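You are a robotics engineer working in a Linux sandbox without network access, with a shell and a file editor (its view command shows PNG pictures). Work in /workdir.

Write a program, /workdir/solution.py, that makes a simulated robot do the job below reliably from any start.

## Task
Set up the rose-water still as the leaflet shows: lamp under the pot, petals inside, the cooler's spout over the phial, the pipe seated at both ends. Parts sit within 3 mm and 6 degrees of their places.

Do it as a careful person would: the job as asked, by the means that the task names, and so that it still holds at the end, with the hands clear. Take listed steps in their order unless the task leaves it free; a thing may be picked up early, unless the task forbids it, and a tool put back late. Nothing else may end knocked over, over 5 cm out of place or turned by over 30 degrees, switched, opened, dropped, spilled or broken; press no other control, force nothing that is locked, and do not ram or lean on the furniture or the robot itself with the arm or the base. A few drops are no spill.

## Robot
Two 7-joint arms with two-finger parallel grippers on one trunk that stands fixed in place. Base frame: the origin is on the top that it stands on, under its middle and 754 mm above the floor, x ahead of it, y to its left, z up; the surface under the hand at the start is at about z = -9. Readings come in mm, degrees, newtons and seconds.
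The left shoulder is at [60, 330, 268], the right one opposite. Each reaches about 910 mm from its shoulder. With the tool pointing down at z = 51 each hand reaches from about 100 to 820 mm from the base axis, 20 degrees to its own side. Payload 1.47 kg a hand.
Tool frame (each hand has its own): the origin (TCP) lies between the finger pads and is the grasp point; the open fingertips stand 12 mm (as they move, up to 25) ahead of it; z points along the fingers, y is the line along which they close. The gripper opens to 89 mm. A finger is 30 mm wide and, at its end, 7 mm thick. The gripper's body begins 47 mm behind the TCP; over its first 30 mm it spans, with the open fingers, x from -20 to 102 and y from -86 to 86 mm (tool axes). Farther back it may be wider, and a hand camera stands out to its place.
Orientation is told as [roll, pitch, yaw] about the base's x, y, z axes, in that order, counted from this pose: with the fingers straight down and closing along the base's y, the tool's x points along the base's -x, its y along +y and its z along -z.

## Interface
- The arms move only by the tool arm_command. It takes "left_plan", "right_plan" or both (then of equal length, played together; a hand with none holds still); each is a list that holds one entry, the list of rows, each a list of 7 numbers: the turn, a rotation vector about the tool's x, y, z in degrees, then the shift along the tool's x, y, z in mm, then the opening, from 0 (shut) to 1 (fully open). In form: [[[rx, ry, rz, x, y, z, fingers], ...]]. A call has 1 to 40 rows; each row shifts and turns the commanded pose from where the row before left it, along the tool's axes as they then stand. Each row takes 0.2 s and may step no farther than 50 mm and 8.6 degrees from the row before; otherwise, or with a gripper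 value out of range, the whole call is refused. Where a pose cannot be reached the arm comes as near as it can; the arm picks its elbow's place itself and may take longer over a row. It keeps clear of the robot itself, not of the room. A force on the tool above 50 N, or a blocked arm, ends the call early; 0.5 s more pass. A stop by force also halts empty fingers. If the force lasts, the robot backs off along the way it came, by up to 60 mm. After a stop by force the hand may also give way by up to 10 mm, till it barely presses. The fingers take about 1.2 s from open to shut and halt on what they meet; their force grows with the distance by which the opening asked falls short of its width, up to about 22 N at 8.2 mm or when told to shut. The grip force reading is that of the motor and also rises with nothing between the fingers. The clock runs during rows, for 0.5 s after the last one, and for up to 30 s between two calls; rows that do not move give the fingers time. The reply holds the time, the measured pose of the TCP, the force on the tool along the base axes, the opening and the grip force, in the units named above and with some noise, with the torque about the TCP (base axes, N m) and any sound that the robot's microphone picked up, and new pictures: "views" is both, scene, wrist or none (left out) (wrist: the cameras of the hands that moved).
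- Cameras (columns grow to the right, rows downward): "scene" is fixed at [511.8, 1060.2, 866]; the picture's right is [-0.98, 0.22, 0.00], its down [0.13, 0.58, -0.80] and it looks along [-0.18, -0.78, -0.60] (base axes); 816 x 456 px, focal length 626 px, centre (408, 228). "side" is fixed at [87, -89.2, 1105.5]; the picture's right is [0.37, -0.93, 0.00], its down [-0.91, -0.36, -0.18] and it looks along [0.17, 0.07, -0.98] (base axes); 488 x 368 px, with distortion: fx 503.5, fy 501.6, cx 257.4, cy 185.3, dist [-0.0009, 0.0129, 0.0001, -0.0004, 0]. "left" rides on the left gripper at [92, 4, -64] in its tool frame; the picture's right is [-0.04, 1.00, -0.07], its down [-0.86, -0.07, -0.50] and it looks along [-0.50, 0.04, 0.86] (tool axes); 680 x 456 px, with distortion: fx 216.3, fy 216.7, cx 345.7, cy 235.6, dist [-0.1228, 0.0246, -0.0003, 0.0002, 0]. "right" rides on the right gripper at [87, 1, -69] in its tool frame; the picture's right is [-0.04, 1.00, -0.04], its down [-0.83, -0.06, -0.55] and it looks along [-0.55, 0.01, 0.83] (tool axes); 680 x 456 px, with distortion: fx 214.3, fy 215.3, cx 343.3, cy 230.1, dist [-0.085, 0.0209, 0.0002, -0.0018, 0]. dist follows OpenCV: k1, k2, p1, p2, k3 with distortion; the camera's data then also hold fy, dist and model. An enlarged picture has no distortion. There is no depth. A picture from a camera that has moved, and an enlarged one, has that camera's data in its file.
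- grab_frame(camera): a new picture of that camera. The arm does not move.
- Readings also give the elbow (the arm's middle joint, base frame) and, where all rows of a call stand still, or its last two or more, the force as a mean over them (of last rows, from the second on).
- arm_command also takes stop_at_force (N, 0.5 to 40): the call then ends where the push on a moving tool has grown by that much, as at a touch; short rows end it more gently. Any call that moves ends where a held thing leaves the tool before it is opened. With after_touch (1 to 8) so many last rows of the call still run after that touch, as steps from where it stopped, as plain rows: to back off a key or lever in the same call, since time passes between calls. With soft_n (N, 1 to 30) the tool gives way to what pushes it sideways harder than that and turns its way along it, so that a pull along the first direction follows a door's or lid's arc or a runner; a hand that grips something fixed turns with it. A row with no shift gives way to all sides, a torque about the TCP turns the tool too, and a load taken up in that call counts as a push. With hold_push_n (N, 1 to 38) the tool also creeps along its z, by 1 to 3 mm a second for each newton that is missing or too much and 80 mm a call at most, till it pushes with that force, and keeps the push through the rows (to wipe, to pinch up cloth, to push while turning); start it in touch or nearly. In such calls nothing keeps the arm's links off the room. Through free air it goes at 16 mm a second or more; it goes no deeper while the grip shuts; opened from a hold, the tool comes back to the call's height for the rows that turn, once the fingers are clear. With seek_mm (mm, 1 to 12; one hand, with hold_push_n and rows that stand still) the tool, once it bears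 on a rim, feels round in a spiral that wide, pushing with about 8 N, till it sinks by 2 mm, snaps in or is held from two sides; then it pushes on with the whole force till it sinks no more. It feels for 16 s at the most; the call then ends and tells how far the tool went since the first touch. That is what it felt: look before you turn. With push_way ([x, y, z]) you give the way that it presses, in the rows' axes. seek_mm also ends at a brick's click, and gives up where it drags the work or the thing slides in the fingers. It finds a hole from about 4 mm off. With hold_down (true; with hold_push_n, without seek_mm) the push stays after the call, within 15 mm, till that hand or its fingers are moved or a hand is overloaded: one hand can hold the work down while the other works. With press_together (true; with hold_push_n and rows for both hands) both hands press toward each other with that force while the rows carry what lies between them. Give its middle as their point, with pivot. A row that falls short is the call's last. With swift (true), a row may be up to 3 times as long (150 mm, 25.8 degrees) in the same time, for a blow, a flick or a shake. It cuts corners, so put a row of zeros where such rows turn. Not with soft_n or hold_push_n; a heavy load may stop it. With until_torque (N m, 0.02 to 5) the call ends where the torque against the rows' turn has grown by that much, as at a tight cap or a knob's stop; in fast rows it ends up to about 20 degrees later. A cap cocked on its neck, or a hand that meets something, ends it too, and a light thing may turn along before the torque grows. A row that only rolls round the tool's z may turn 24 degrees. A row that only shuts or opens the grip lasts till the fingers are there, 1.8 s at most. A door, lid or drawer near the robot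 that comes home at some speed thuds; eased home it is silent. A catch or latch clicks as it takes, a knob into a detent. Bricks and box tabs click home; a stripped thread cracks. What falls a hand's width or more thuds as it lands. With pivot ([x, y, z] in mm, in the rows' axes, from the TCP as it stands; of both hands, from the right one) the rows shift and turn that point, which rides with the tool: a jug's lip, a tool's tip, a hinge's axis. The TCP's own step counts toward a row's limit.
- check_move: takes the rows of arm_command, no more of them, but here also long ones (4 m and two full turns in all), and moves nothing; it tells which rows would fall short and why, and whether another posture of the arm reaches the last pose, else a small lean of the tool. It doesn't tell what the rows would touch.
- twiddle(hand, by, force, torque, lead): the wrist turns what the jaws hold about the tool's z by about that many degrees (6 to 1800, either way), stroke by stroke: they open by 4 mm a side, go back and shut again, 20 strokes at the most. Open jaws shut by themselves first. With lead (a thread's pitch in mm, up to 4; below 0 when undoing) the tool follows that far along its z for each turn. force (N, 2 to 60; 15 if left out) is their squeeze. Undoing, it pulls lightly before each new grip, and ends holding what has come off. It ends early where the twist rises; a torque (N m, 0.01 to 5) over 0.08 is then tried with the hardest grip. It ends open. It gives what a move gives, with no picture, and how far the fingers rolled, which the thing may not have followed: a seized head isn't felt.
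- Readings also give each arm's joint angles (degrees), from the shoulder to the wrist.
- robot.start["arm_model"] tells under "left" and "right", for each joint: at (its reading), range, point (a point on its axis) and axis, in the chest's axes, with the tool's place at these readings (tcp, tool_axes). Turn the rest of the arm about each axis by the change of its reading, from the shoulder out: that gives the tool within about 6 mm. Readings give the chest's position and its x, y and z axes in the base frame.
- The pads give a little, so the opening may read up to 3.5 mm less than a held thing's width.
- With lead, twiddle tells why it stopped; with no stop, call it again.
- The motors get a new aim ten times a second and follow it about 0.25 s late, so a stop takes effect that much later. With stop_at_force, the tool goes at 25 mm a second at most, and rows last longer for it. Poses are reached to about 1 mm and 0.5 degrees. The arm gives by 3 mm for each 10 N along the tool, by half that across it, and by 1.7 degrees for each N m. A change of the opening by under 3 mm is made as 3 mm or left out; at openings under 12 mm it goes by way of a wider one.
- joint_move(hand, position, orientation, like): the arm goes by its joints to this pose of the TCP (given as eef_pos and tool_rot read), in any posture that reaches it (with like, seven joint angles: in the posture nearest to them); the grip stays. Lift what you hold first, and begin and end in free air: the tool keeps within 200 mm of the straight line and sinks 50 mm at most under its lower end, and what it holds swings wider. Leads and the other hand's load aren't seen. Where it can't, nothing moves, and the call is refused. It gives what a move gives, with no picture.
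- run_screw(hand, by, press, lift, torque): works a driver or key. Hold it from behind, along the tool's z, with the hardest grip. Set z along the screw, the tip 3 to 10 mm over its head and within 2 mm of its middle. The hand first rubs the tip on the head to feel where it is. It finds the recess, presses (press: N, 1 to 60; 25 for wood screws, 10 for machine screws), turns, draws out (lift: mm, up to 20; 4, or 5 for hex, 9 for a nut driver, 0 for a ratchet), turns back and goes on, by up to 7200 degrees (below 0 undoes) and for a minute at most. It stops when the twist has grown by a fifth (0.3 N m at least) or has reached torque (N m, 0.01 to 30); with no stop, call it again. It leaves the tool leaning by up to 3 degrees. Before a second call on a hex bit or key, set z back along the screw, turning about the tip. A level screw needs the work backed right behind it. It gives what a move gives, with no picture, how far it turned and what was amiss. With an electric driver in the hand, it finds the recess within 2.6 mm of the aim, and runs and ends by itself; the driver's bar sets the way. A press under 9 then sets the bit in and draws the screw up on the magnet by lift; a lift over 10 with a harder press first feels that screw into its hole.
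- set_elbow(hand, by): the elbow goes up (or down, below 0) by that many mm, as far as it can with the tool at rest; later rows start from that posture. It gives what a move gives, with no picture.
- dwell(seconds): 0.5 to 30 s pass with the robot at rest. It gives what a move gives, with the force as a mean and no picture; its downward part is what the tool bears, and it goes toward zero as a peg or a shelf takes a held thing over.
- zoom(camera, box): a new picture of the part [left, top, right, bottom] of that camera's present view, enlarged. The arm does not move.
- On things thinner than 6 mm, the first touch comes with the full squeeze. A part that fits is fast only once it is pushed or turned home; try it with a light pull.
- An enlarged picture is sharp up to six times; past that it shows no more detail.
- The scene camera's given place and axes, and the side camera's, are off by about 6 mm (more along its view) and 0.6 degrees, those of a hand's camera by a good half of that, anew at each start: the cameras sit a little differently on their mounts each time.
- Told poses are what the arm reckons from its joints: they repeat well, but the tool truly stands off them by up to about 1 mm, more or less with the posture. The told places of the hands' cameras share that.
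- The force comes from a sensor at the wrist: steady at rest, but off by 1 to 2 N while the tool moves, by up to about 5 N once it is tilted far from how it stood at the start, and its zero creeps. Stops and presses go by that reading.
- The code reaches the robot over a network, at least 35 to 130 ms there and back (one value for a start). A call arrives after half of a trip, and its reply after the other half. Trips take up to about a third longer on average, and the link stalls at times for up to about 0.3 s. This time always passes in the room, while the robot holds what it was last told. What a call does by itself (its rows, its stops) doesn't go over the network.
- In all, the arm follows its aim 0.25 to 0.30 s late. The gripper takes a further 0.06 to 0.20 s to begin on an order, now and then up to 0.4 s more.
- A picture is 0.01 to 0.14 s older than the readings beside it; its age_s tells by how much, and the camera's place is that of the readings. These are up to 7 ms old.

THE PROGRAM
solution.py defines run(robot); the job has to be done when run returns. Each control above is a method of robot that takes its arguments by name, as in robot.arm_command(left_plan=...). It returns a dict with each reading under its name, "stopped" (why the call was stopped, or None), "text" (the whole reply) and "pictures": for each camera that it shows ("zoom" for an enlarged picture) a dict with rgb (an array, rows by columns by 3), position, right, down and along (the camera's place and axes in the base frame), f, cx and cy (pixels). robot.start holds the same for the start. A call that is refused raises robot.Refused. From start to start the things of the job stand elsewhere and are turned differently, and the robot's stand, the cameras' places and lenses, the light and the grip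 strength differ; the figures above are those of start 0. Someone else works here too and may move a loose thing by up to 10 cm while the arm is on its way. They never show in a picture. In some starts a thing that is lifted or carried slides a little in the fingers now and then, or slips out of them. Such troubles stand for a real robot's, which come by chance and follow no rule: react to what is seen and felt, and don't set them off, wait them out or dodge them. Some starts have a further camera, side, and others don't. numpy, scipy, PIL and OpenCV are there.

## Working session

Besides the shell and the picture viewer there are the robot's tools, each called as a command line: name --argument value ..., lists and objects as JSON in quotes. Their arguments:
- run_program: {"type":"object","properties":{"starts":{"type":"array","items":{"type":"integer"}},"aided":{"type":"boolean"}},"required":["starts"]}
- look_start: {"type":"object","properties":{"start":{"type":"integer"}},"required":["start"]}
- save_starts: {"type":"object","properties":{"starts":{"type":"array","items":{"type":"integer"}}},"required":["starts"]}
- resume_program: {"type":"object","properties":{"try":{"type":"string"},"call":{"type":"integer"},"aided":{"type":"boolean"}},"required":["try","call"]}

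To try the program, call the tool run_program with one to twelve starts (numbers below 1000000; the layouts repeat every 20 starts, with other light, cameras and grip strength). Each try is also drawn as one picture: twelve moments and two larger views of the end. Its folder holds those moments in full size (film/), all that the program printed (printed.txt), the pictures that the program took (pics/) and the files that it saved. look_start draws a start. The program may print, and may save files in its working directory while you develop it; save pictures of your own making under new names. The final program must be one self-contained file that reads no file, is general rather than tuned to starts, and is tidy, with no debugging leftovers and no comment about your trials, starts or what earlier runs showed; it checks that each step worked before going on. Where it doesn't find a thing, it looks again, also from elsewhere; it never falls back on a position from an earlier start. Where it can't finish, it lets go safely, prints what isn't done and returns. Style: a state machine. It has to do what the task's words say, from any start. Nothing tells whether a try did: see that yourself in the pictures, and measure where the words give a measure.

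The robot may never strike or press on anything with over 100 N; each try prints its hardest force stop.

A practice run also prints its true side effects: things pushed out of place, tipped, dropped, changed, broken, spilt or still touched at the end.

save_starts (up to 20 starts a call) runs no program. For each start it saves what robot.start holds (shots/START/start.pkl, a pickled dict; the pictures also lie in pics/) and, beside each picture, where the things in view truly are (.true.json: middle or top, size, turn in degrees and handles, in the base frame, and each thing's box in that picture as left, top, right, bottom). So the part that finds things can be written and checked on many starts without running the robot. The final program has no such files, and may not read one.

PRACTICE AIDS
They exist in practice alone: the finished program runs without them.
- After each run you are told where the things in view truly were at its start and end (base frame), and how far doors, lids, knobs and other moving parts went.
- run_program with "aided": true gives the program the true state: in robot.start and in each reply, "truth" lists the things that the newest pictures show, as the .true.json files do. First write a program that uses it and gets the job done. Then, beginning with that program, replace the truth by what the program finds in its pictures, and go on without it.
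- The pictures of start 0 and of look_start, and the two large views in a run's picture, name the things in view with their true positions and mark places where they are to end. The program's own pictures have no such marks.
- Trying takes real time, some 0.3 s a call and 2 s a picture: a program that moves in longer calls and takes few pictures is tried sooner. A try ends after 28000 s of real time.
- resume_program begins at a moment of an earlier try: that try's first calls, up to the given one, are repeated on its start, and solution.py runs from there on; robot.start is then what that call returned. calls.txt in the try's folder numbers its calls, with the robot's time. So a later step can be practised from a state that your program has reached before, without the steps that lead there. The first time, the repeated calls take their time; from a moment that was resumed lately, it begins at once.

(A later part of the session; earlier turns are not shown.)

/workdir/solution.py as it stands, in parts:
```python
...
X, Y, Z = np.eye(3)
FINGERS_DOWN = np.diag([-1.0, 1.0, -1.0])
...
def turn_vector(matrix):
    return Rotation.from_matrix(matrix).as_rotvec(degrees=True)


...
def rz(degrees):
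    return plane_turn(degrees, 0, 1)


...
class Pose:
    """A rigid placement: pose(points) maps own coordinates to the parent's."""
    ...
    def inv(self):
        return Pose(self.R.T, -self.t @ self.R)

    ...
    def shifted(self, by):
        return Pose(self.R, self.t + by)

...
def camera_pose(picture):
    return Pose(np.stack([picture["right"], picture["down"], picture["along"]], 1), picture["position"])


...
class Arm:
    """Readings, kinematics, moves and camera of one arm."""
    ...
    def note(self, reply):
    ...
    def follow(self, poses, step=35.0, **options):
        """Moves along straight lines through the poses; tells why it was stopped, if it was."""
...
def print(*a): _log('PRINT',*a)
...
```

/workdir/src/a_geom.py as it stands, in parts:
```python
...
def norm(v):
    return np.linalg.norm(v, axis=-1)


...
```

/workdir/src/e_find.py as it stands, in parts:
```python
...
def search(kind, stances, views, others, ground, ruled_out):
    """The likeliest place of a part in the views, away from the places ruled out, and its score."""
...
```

View /workdir/w/m.png

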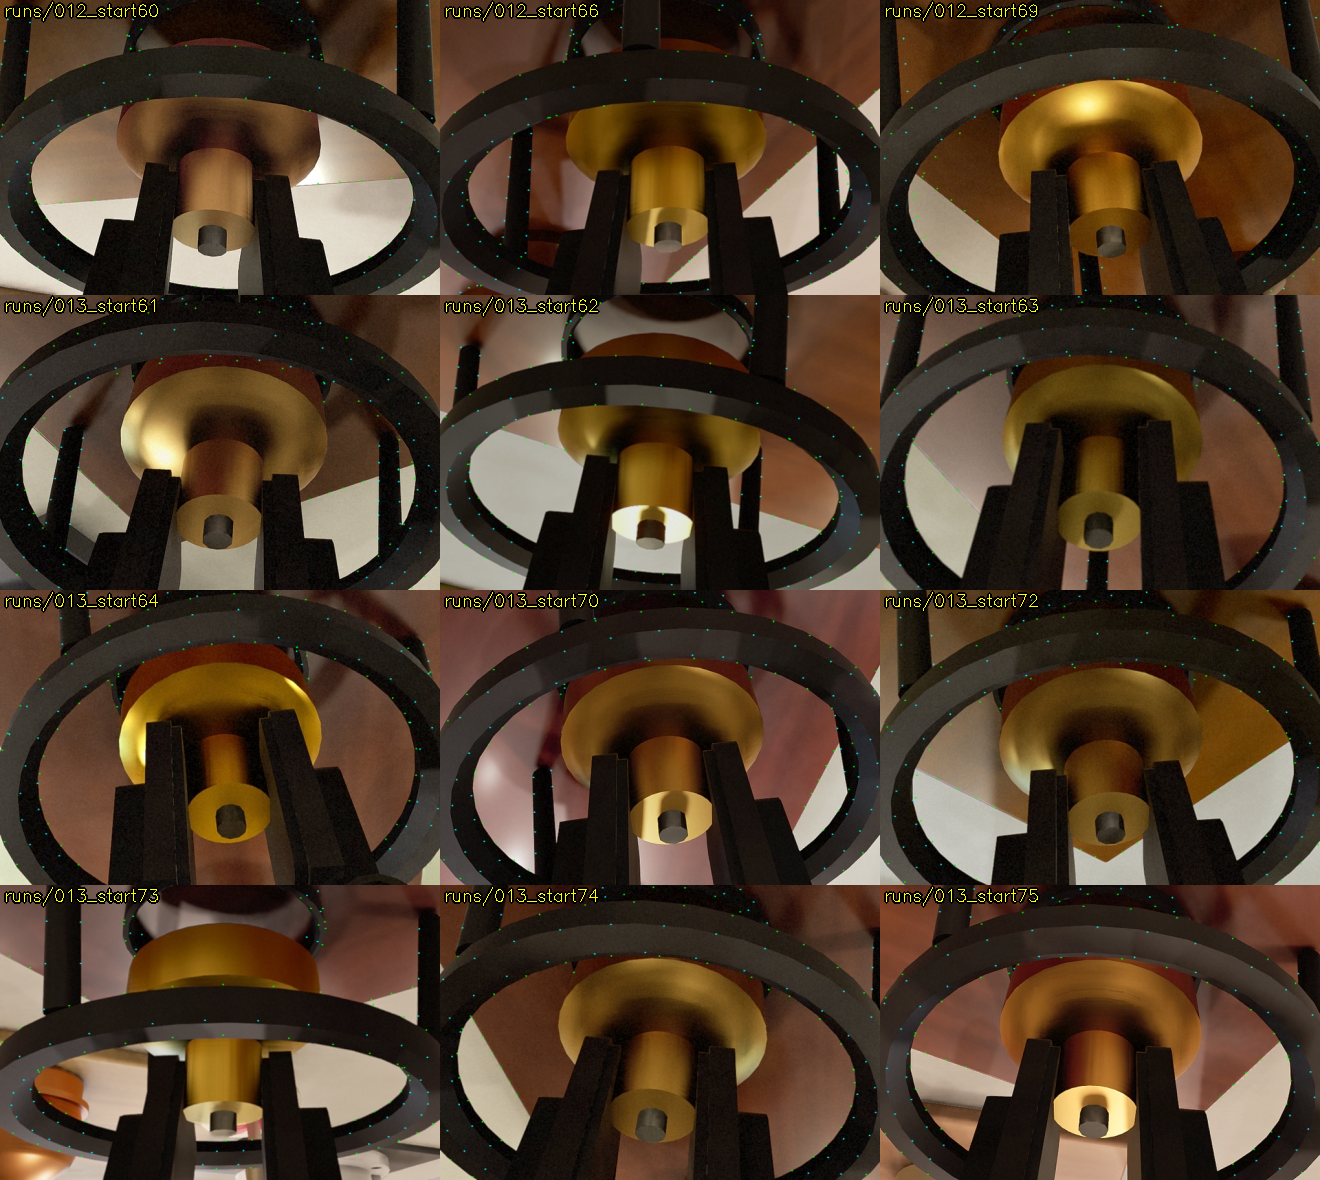

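```bash
cd /workdir && sed -n 95,112p runs/013_start62/calls.txt | cut -c1-200; grep -A12 "== SEAT lamp" runs/013_start73/log.txt | cut -c1-160 | head -9; grep mount runs/013_*/log.txt
cat > w/probe.py <<'E'

def run(robot):
    np.set_printoptions(precision=2,suppress=True,linewidth=200)
    def cmd(rows,**k):
        r=robot.arm_command(left_plan=[rows],**k)
        print(r['left_eef_pos'],r['left_tool_rot'],'F',r['left_force'],'T',r['left_wrist_torque'],(r['stopped'] or '')[:150]); return r
    r=cmd([[0]*7]*3)
    R=Rotation.from_euler("xyz", r["left_tool_rot"], degrees=True).as_matrix()@FINGERS_DOWN
    down=(-Z@R).tolist()
    r=cmd([[0]*7]*10,hold_push_n=8,push_way=down,hold_down=True); print(r['text'])
    r=robot.dwell(seconds=1); print(r['text'])
    robot.zoom(camera='left',box=[150,100,530,400])
    robot.grab_frame(camera='left')
    p=robot.grab_frame(camera='scene')['pictures']['scene']; l=camera_pose(p).inv(np.array([355,-25,50.])); u=l[:2]/l[2]*p['f']+[p['cx'],p['cy']]
    robot.zoom(camera='scene',box=[int(u[0]-70),int(u[1]-50),int(u[0]+70),int(u[1]+30)])
    r=cmd([[0]*7]*5,hold_push_n=8,push_way=down,seek_mm=3); print(r['text'])
    robot.zoom(camera='left',box=[150,100,530,400])
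    robot.zoom(camera='scene',box=[int(u[0]-70),int(u[1]-50),int(u[0]+70),int(u[1]+30)])
E
cat src/*.py w/probe.py > solution.py
```

```text
95 179.2 s zoom
96 182.1 s arm_command
97 182.2 s zoom
98 183.7 s arm_command
99 184.9 s arm_command
100 186.7 s arm_command
101 188.7 s arm_command
102 188.8 s zoom
103 189.2 s check_move
104 189.3 s check_move
105 191.1 s arm_command
106 191.2 s zoom
107 191.4 s check_move
108 193.0 s arm_command
109 193.1 s zoom
110 193.2 s zoom
111 196.3 s arm_command
112 196.4 s zoom
== SEAT lamp t=156.0 real=299
  fit#26 lamp 1 q 0.96 dx [ 0.03 -0.09  0.06  0.1   0.1  -0.26]  at [21.45  0.1  44.55] tilt 153.7 
  fit#27 lamp 1 q 0.96 dx [ 0.02 -0.08  0.08  0.1   0.1  -0.25]  at [21.45  0.11 44.57] tilt 153.6 
  follow l 2 -> [280.4  56.5  77.3] err [-0.16  1.01 -0.05] 0.2d w 17.3 F [-0.2 -0.4 -0.7] 
  fit#28 lamp 1 q 0.72 dx [ 0.07  0.02 -0.05  0.04  0.18 -0.13]  at [21.56  0.11 44.49] tilt 153.5 
  fit#29 lamp 1 q 0.72 dx [ 0.08  0.02 -0.06  0.03  0.25 -0.12]  at [21.59  0.11 44.48] tilt 153.4 
  follow l 1 -> [280.4  55.2  73.2] err [-0.25 -0.3  -0.14] 0.1d w 17.3 F [-0.3 -0.2 -0.7] 
  follow l 1 -> [281.1  56.1  69.4] err [0.45 0.61 0.06] 0.1d w 17.3 F [-0.3 -0.2 -0.8] 
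  follow l 1 -> [280.8  55.7  60.6] err [0.14 0.22 5.48] 0.1d w 17.3 F [-0.3  0.   0.1] stopped in row 8 (left hand): the force on the tool changed by as much a
runs/013_start61/log.txt:  mount [-2.44 -0.74  4.99] [ 0.22  0.12 -0.43] 0.91
runs/013_start61/log.txt:  mount [1.42 1.38 1.56] [ 0.16  0.08 -0.1 ] 0.92
runs/013_start62/log.txt:  mount [ 1.25 -0.75  0.15] [ 0.13 -0.01  0.11] 0.92
runs/013_start62/log.txt:  mount [-5.47 -2.22 11.17] [ 0.14 -0.12 -0.46] 0.92
runs/013_start63/log.txt:  mount [ 4.86  2.96 -1.6 ] [-0.08  0.01 -0.11] 0.91
runs/013_start63/log.txt:  mount [ 6.03 -0.03 -4.93] [ 0.01 -0.   -0.09] 0.92
runs/013_start64/log.txt:  mount [ 2.59 -1.5  -4.55] [0.16 0.09 0.18] 0.92
runs/013_start64/log.txt:  mount [-1.5   2.59 -4.57] [-0.05 -0.02 -0.05] 0.91
runs/013_start68/log.txt:  mount [-4.6   5.1   4.22] [-0.03  0.01 -0.04] 0.93
runs/013_start68/log.txt:  mount [-1.21 -1.08  0.52] [-0.12  0.06  0.03] 0.91
runs/013_start70/log.txt:  mount [ 1.45  4.36 -2.99] [-0.12 -0.09  0.16] 0.92
runs/013_start70/log.txt:  mount [2.8  3.26 2.16] [0.1  0.19 0.1 ] 0.92
runs/013_start72/log.txt:  mount [-1.17 -3.05 -1.3 ] [-0.07 -0.02 -0.04] 0.94
runs/013_start72/log.txt:  mount [-0.96 -1.24  4.3 ] [-0.05 -0.1  -0.12] 0.93
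runs/013_start73/log.txt:  mount [-2.37  1.01  4.05] [ 0.15 -0.08 -0.06] 0.93
runs/013_start73/log.txt:  mount [0.61 1.44 3.69] [ 0.23 -0.01 -0.34] 0.92
runs/013_start74/log.txt:  mount [-1.45  0.32  4.05] [ 0.01  0.02 -0.14] 0.93
runs/013_start74/log.txt:  mount [-0.8   0.47 -5.1 ] [-0.06 -0.1   0.16] 0.92
runs/013_start75/log.txt:  mount [-1.56  1.48  1.36] [-0.09  0.04 -0.15] 0.92
runs/013_start75/log.txt:  mount [ 0.76 -0.59 -0.3 ] [0.03 0.   0.06] 0.92
```

resume_program --try "013_start62" --call 100 --aided true

```text
start 62: the program ran to its end; ended at 209 s after 10 calls; force stops 0; side effects: still lamp is still touched; picture: runs/014_start62/film.png
truly, at the start (base frame, mm): still stand middle [278.0, -35.0, 41.0], turned -174.0 degrees; spirit lamp middle [183.0, 429.0, 22.0], turned 109.0 degrees; blue phial middle [226.0, -277.0, 34.0], turned 113.0 degrees; copper still pot middle [308.0, 490.0, 49.0], turned 12.0 degrees; petal basket middle [234.0, 340.0, 35.0], turned 40.0 degrees; onion dome middle [322.0, 352.0, 36.0], turned -110.0 degrees; coil cooler middle [347.0, -149.0, 59.0], turned 106.0 degrees; swan-neck pipe middle [429.0, -221.0, 37.0], turned -87.0 degrees; pipe board middle [345.0, -226.0, 13.0], turned -87.0 degrees; still leaflet middle [583.0, 85.0, 119.0], turned -89.0 degrees; pot board middle [291.0, 351.0, 0.0], turned -86.0 degrees
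truly, at the end (base frame, mm): still stand middle [274.0, -35.0, 41.0], turned -174.0 degrees; spirit lamp middle [353.0, -27.0, 32.0], turned -20.0 degrees; blue phial middle [226.0, -277.0, 34.0], turned 113.0 degrees; copper still pot middle [308.0, 490.0, 49.0], turned 12.0 degrees; petal basket middle [234.0, 340.0, 35.0], turned 40.0 degrees; onion dome middle [322.0, 352.0, 36.0], turned -110.0 degrees; coil cooler middle [347.0, -149.0, 59.0], turned 106.0 degrees; swan-neck pipe middle [429.0, -221.0, 37.0], turned -87.0 degrees; pipe board middle [345.0, -226.0, 13.0], turned -87.0 degrees; still leaflet middle [583.0, 85.0, 119.0], turned -89.0 degrees; pot board middle [291.0, 351.0, 0.0], turned -86.0 degrees; festive brass tray middle [364.0, -352.0, -183.0], turned -80.0 degrees
18.7]
left_force: [-3.8, 4.2, 6.2]
left_mean force: [-4.07, 4.42, 7.15]
left_still pressing with: 8
left_wrist_torque: [0.05, -0.03, -0.01]
left_width: 16.8
left_grip_force: 27.9
left_joint angles: [17.1, 29.9, 38.3, 111.1, -22.5, 64.8, 6.2]
left_elbow: [224.0, 245.1, 501.0]
right_eef_pos: [330.9, -676.3, 397.8]
right_tool_rot: [0.1, 0.0, 128.1]
right_force: [0.2, 0.0, -0.1]
right_mean force: [0.27, -0.01, -0.08]
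right_wrist_torque: [0.02, 0.02, 0.0]
right_width: 88.8
right_grip_force: 0.1
right_joint angles: [-51.4, -6.0, -0.4, 95.6, -0.1, 90.3, 0.1]
right_elbow: [72.9, -347.1, 565.1]
left joints allow a turn about the tool's z of: [200.0, -180.0]
chest position: [-0.2, 0.1, 268.1]
chest axes: [[1.0, 0.0, 0.0001], [0.0, 1.0, 0.0], [-0.0001, 0.0, 1.0]]
clock: 192.1
left_eef_pos: [355.0, -24.1, 63.1]
left_tool_rot: [-0.2, -17.5, 118.7]
left_force: [-4.7, 5.4, 9.1]
left_mean force: [-4.23, 4.66, 7.14]
left_still pressing with: 8
left_wrist_torque: [0.06, -0.03, -0.03]
left_width: 16.8
left_grip_force: 27.8
left_joint angles: [17.1, 29.9, 38.3, 111.1, -22.5, 64.7, 6.2]
left_elbow: [224.0, 245.1, 501.0]
right_eef_pos: [330.9, -676.3, 397.8]
right_tool_rot: [0.1, 0.0, 128.1]
right_force: [0.2, 0.0, -0.1]
right_mean force: [0.29, -0.03, -0.08]
right_wrist_torque: [0.02, 0.03, 0.0]
right_width: 88.8
right_grip_force: 0.0
right_joint angles: [-51.4, -6.0, -0.4, 95.6, -0.1, 90.3, 0.1]
right_elbow: [72.9, -347.1, 565.1]
chest position: [-0.2, 0.1, 268.1]
chest axes: [[1.0, 0.0, 0.0001], [0.0, 1.0, 0.0], [-0.0001, 0.0, 1.0]]
[351.0, -22.8, 59.0] [0.3, -16.5, 119.9] F [-3.1, -0.7, 10.6] T [-0.02, -0.16, -0.09] 
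clock: 209.2
left_eef_pos: [351.0, -22.8, 59.0]
left_tool_rot: [0.3, -16.5, 119.9]
left_force: [-3.1, -0.7, 10.6]
left_mean force: [-0.27, 0.3, 7.28]
left_wrist_torque: [-0.02, -0.16, -0.09]
left_width: 16.8
left_grip_force: 27.8
left_joint angles: [17.2, 28.8, 37.6, 113.1, -21.2, 62.3, 6.6]
left_elbow: [219.9, 246.8, 505.0]
right_eef_pos: [330.8, -676.3, 397.8]
right_tool_rot: [0.1, 0.0, 128.1]
right_force: [0.4, 0.0, 0.2]
right_mean force: [0.27, -0.04, 0.02]
right_wrist_torque: [0.01, 0.05, 0.01]
right_width: 88.8
right_grip_force: 0.1
right_joint angles: [-51.4, -6.0, -0.5, 95.6, -0.1, 90.3, 0.1]
right_elbow: [72.9, -347.1, 565.1]
left joints allow a turn about the tool's z of: [200.0, -180.0]
the left tool went since the first touch: [-4.2, 1.3, -3.9]
chest position: [-0.2, 0.1, 268.1]
chest axes: [[1.0, 0.0, 0.0001], [0.0, 1.0, 0.0], [-0.0001, 0.0, 1.0]]
```

```bash
cd /workdir && cat > w/probe.py <<'E'

def run(robot):
    np.set_printoptions(precision=2,suppress=True,linewidth=200)
    arm=Arm.__new__(Arm); arm.robot,arm.name,arm.opening=robot,'left',0
    arm.note(robot.start)
    top=Pose(arm.tool.R,(355.24,-24.79,68.7)); cam=rz(-61)@X; side=rz(29)@X
    def go(off,label,**k):
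        arm.follow([top.shifted(off+3*Z)],step=2); arm.follow([top.shifted(off)],step=2); f0=arm.force; p0=arm.tool.t-top.t
        try: s=arm.follow([top.shifted(off-16*Z)],step=1.5,**k)
        except robot.Refused as e: print(label,'refused',e); return
        d=arm.tool.t-top.t
        print(label,'from %.1f %.1f -> cam %.1f side %.1f z %.1f'%(p0@cam,p0@side,d@cam,d@side,d[2]),'rot',turn_vector(top.R.T@arm.tool.R),'F',arm.force-f0,(s or '')[11:50])
        return f0
    for o in (0,-1,-2,-3,-4): go(o*cam,f'plain cam{o}',stop_at_force=4)
    for o in (-2,-1,1,2): go(-1.5*cam+o*side,f'plain side{o}',stop_at_force=4)
    for n in (1,2):
        for o in (0.3,-1.5): go(o*cam,f'soft{n} cam{o}',stop_at_force=5,soft_n=n)
    for o in (0.3*cam,1.5*cam,-4*cam,-1.5*cam+2.2*side):
        f0=go(o,'feel',stop_at_force=4)
        r=robot.arm_command(left_plan=[[[0]*7]*5],hold_push_n=3,push_way=(-Z@arm.tool.R).tolist(),hold_down=True); arm.note(r)
        f=np.array(r['left_mean force'])-f0; print('   felt cam %.1f side %.1f z %.1f'%(f@cam,f@side,f[2]),arm.force-f0,r['left_wrist_torque'],arm.tool.t-top.t)
E
cat src/*.py w/probe.py > solution.py
```

```text
(no output)
```

resume_program --try "013_start62" --call 100 --aided true

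```text
start 62: the program ran to its end; ended at 276 s after 55 calls; force stops 0; side effects: still lamp is still touched; picture: runs/015_start62/film.png
truly, at the start (base frame, mm): still stand middle [278.0, -35.0, 41.0], turned -174.0 degrees; spirit lamp middle [183.0, 429.0, 22.0], turned 109.0 degrees; blue phial middle [226.0, -277.0, 34.0], turned 113.0 degrees; copper still pot middle [308.0, 490.0, 49.0], turned 12.0 degrees; petal basket middle [234.0, 340.0, 35.0], turned 40.0 degrees; onion dome middle [322.0, 352.0, 36.0], turned -110.0 degrees; coil cooler middle [347.0, -149.0, 59.0], turned 106.0 degrees; swan-neck pipe middle [429.0, -221.0, 37.0], turned -87.0 degrees; pipe board middle [345.0, -226.0, 13.0], turned -87.0 degrees; still leaflet middle [583.0, 85.0, 119.0], turned -89.0 degrees; pot board middle [291.0, 351.0, 0.0], turned -86.0 degrees
truly, at the end (base frame, mm): still stand middle [277.0, -34.0, 41.0], turned -174.0 degrees; spirit lamp middle [358.0, -26.0, 36.0], turned -22.0 degrees; blue phial middle [226.0, -277.0, 34.0], turned 113.0 degrees; copper still pot middle [308.0, 490.0, 49.0], turned 12.0 degrees; petal basket middle [234.0, 340.0, 35.0], turned 40.0 degrees; onion dome middle [322.0, 352.0, 36.0], turned -110.0 degrees; coil cooler middle [347.0, -149.0, 59.0], turned 106.0 degrees; swan-neck pipe middle [429.0, -221.0, 37.0], turned -87.0 degrees; pipe board middle [345.0, -226.0, 13.0], turned -87.0 degrees; still leaflet middle [583.0, 85.0, 119.0], turned -89.0 degrees; pot board middle [291.0, 351.0, 0.0], turned -86.0 degrees; festive brass tray middle [364.0, -352.0, -183.0], turned -80.0 degrees
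0.5 side 0.0 z -5.1 rot [0. 0. 0.] F [-0.6  0.7  0.8] row 6 (left hand): the force on the too
plain cam-1 from -1.1 -0.4 -> cam -1.0 side 0.0 z -5.5 rot [0. 0. 0.] F [-0.4  0.4  0.9] row 6 (left hand): the force on the too
plain cam-2 from -1.9 -0.0 -> cam -1.5 side -0.2 z -9.0 rot [0. 0. 0.] F [0.  0.5 0.6] row 10 (left hand): the force on the to
plain cam-3 from -4.0 -0.1 -> cam -2.2 side 0.1 z -9.3 rot [ 0.   0.1 -0. ] F [ 0.2 -0.7  1.4] row 9 (left hand): the force on the too
plain cam-4 from -3.8 0.4 -> cam -3.3 side 0.2 z -8.7 rot [ 0.1  0.2 -0. ] F [ 0.4 -0.6  0.8] row 8 (left hand): the force on the too
plain side-2 from -1.3 -2.0 -> cam -1.1 side -2.1 z -3.6 rot [0. 0. 0.] F [0.  0.2 0.9] row 5 (left hand): the force on the too
plain side-1 from -0.9 -0.9 -> cam -1.1 side -0.7 z -4.8 rot [0. 0. 0.] F [-0.1  0.2  0.5] row 5 (left hand): the force on the too
plain side1 from -1.8 1.4 -> cam -1.9 side 1.1 z -5.2 rot [0. 0. 0.] F [-0.5 -0.1  0.5] row 6 (left hand): the force on the too
plain side2 from -1.2 2.0 -> cam -1.4 side 1.9 z -4.4 rot [0. 0. 0.] F [-0.6  0.2  0. ] row 6 (left hand): the force on the too
soft1 cam0.3 from -0.4 0.1 -> cam -0.3 side 0.0 z -4.4 rot [0. 0. 0.] F [-0.1  0.2  1.5] row 5 (left hand): the force on the too
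soft1 cam-1.5 from -2.0 0.6 -> cam -1.9 side -0.2 z -5.7 rot [0. 0. 0.] F [0.1 0.6 0.8] row 7 (left hand): the force on the too
soft2 cam0.3 from -0.0 -0.0 -> cam 0.4 side 0.1 z -4.1 rot [0. 0. 0.] F [-0.2  0.1  0.9] row 6 (left hand): the force on the too
soft2 cam-1.5 from -1.4 -0.1 -> cam -1.5 side -0.1 z -5.1 rot [0. 0. 0.] F [0.  0.6 0.6] row 5 (left hand): the force on the too
feel from 0.5 0.0 -> cam 0.7 side 0.2 z -4.1 rot [0. 0. 0.] F [0.2 0.3 1. ] row 5 (left hand): the force on the too
   felt cam -0.2 side 0.4 z 2.9 [ 1.1 -0.5  3.2] [-0.1, -0.1, 0.01] [ 0.36 -0.31 -4.2 ]
feel from 0.8 0.6 -> cam 1.0 side 0.5 z -4.1 rot [ 0.   0.2 -0. ] F [0.  0.1 0.7] row 5 (left hand): the force on the too
   felt cam -1.2 side -0.3 z 3.2 [-0.7  1.   3.4] [0.02, -0.14, 0.0] [ 0.96 -0.71 -4.1 ]
feel from -4.4 1.0 -> cam -3.4 side -0.2 z -8.4 rot [0.22 0.3  0.38] F [0.9 0.2 0.3] row 9 (left hand): the force on the too
   felt cam -1.1 side 0.7 z 3.4 [-0.1  1.3  3.6] [0.0, -0.04, -0.03] [-1.44  2.49 -9.  ]
feel from -1.6 3.1 -> cam -1.9 side 1.3 z -5.1 rot [-0.03  0.2  -0.1 ] F [-0.5  0.3  0.6] row 6 (left hand): the force on the too
   felt cam -0.9 side -2.2 z 2.6 [-2.6 -0.2  2.9] [-0.01, -0.05, -0.02] [ 0.26  2.29 -5.1 ]
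```

```bash
cd /workdir && python3 - <<'E'
import glob,re,numpy as np
for d in sorted(glob.glob('runs/01[123]_*')):
    st=''
    try: L=open(d+'/log.txt').read().split('\n')
    except: continue
    n=0
    for l in L:
        if l.startswith('=='): st=l; n+='GRASP' in l
        m=re.search(r'fit#\d+ (\w+) \d q ([\d.]+) dx \[(.*?)\].* at \[(.*?)\] tilt ([\d.]+)',l)
        if m and float(m[5])>100 and ('GRASP' in st or 'SEAT' in st):
            dx=np.array(m[3].split(),float)
            if np.linalg.norm(dx[:3])>2 or np.linalg.norm(dx[3:5])>3: print(d[5:],st[:22],m[1],m[2],dx)
        if 'left the' in l and 'PRINT' in l: print(d[5:],st[:22],l[:80])
    print(d[5:],'grasps',n)
E
cat w/tplan.py | head -40; grep -B2 -A6 "REFUSED" runs/013_start74/log.txt | head -24 | cut -c1-150
```

```text
011_start60 grasps 0
011_start61 grasps 0
011_start62 grasps 0
011_start63 grasps 0
011_start64 grasps 0
011_start65 grasps 0
011_start66 grasps 0
011_start67 grasps 0
011_start68 grasps 0
011_start69 grasps 0
011_start70 grasps 0
011_start71 grasps 0
012_start60 == SEAT pipe t=448.6 r pipe 0.88 [ 2.37  0.13 -1.66  0.08  3.89  0.35]
012_start60 == SEAT pipe t=465.9 r pipe 0.86 [-2.1   0.02  0.37 -0.44  1.43  0.21]
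012_start60 grasps 7
012_start66 == SEAT pipe t=577.3 r pipe 0.85 [-0.49  0.15 -1.29 -0.37 -5.66 -0.04]
012_start66 grasps 9
012_start69 == SEAT pipe t=489.8 r pipe 0.77 [ 0.71  0.17 -2.73  0.21  0.24  0.16]
012_start69 == SEAT pipe t=489.8 r pipe 0.83 [ 0.19  0.09 -2.55  0.15  0.73 -0.06]
012_start69 grasps 9
013_start61 == SEAT lamp t=153.5 r lamp 0.96 [ 0.95 -0.07  4.11  0.4  -0.87 -0.39]
013_start61 == SEAT lamp t=153.5 r lamp 0.95 [ 0.82 -0.07  4.35  0.41 -0.94 -0.41]
013_start61 grasps 1
013_start62 grasps 1
013_start63 == SEAT phial t=245.9  phial 0.91 [ 0.26 -0.07  2.45 -0.38 -0.41 -0.02]
013_start63 == SEAT phial t=245.9  phial 0.90 [ 0.01 -0.01  2.7  -0.34 -0.17 -0.01]
013_start63 == GRASP pot t=279.5 r pot 0.26 [-0.82 -0.1  -1.6  -0.07 -4.66 -0.01]
013_start63 grasps 3
013_start64 grasps 2
013_start68 grasps 0
013_start70 grasps 2
013_start72 == SEAT lamp t=176.3 r lamp 0.96 [ 0.67  0.04  2.84 -0.13 -0.61  0.11]
013_start72 == SEAT lamp t=176.3 r lamp 0.97 [ 0.55  0.04  3.04 -0.1  -0.62  0.09]
013_start72 == GRASP pot t=257.2 r pot 0.29 [-3.12 -0.16  0.51 -0.22  0.5  -0.  ]
013_start72 grasps 4
013_start73 == SEAT pipe t=448.5 r pipe 0.60 [-2.52  0.05  1.1  -0.08 -0.83  0.46]
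013_start73 grasps 7
013_start74 == SEAT phial t=208.8  phial 0.94 [ 0.85 -0.04  2.91  0.03  0.06 -0.01]
013_start74 == SEAT phial t=208.8  phial 0.94 [ 0.78 -0.04  2.99  0.03  0.14 -0.02]
013_start74 == SEAT phial t=224.1  phial 0.93 [ 0.67 -0.01  3.37  0.01 -0.2  -0.01]
013_start74 == SEAT phial t=224.1  phial 0.93 [ 0.56 -0.01  3.51  0.01 -0.1  -0.01]
013_start74 == SEAT pot t=277.5 re pot 0.92 [-0.13  0.1   4.46 -0.1  -0.13  0.01]
013_start74 == SEAT pot t=277.5 re pot 0.92 [-0.18  0.1   4.53 -0.1  -0.13  0.  ]
013_start74 grasps 4
013_start75 == SEAT phial t=298.5  phial 0.91 [ 1.53 -0.    3.67  0.04 -0.04 -0.08]
013_start75 == SEAT pot t=350.7 re pot 0.93 [0.24 0.03 5.17 0.   0.09 0.  ]
013_start75 == SEAT pot t=350.7 re pot 0.93 [ 0.17  0.05  5.26 -0.03  0.1  -0.  ]
013_start75 == GRASP dome t=425.3  PRINT dome: the move was stopped in row 6 (left hand): the held thing left the t
013_start75 grasps 6
import sys; sys.path.insert(0,'.')
from lib import *
for s in map(int,sys.argv[1:]):
    arms,K,W,T=true_world(s); st=W['stand'].pose; o=f'{s:2d}'; t0=time.time()
    if s==6: W['phial']=Thing(K['phial'],Pose(rz(-90)@ry(90),(215,-335+31,st.t[2]+19.5)))
    for n in list(K)[1:]:
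        goal=st@Pose(t=K[n].seat)
        if n in W:
            room=Room([t for m,t in W.items() if m!=n],arms,st.t[2])
            P=room.picks(arms,W[n],goal)
            if P: c,a,g,w=P[0]; o+=f' |{n} {a.name[0]} c{c:.1f} L{np.degrees(np.arcsin(g.R[2,0])):.0f}'+(f' w{w:.0f}' if len(K[n].grips)>1 else '')
            else: o+=f' |{n} NONE r{min(norm((W[n].middle-a.shoulder)[:2]) for a in arms):.0f}'
        W[n]=Thing(K[n],goal)
    print(o,f'{time.time()-t0:.0f}s')
== APPROACH basket t=296.7 real=495
  swing l [331. 677. 398.]  [-51.  -6.  -1.  96.   0.  90.   0.]
  REFUSED joint_move it found no way there; nothing moved
  swing r [175. 312. 247.] FAILED [-53.  -6.   1.  95.  -0.  91.   0.]
  REFUSED joint_move it found no way there; nothing moved
  swing r [175. 313. 247.] FAILED [-53.  -6.   1.  95.  -0.  91.   0.]
  REFUSED joint_move it found no way there; nothing moved
  swing r [176. 310. 247.] FAILED [-53.  -6.   1.  95.  -0.  91.   0.]
  REFUSED joint_move it found no way there; nothing moved
  swing r [175. 311. 247.] FAILED [-53.  -6.   1.  95.  -0.  91.   0.]
  REFUSED joint_move it found no way there; nothing moved
  swing r [176. 314. 247.] FAILED [-53.  -6.   1.  95.  -0.  91.   0.]
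  REFUSED joint_move it found no way there; nothing moved
  swing r [177. 315. 247.] FAILED [-53.  -6.   1.  95.  -0.  91.   0.]
  REFUSED joint_move it found no way there; nothing moved
  swing r [171. 272. 247.] FAILED [-53.  -6.   1.  95.  -0.  91.   0.]
  REFUSED joint_move it found no way there; nothing moved
  swing r [175. 292. 247.] FAILED [-53.  -6.   1.  95.  -0.  91.   0.]
  REFUSED joint_move it found no way there; nothing moved
  swing r [178. 312. 247.] FAILED [-53.  -6.   1.  95.  -0.  91.   0.]
  REFUSED joint_move it found no way there; nothing moved
  swing r [179. 312. 247.] FAILED [-53.  -6.   1.  95.  -0.  91.   0.]
  REFUSED joint_move it found no way there; nothing moved
  swing r [175. 312. 247.] FAILED [-53.  -6.   1.  95.  -0.  91.   0.]
```

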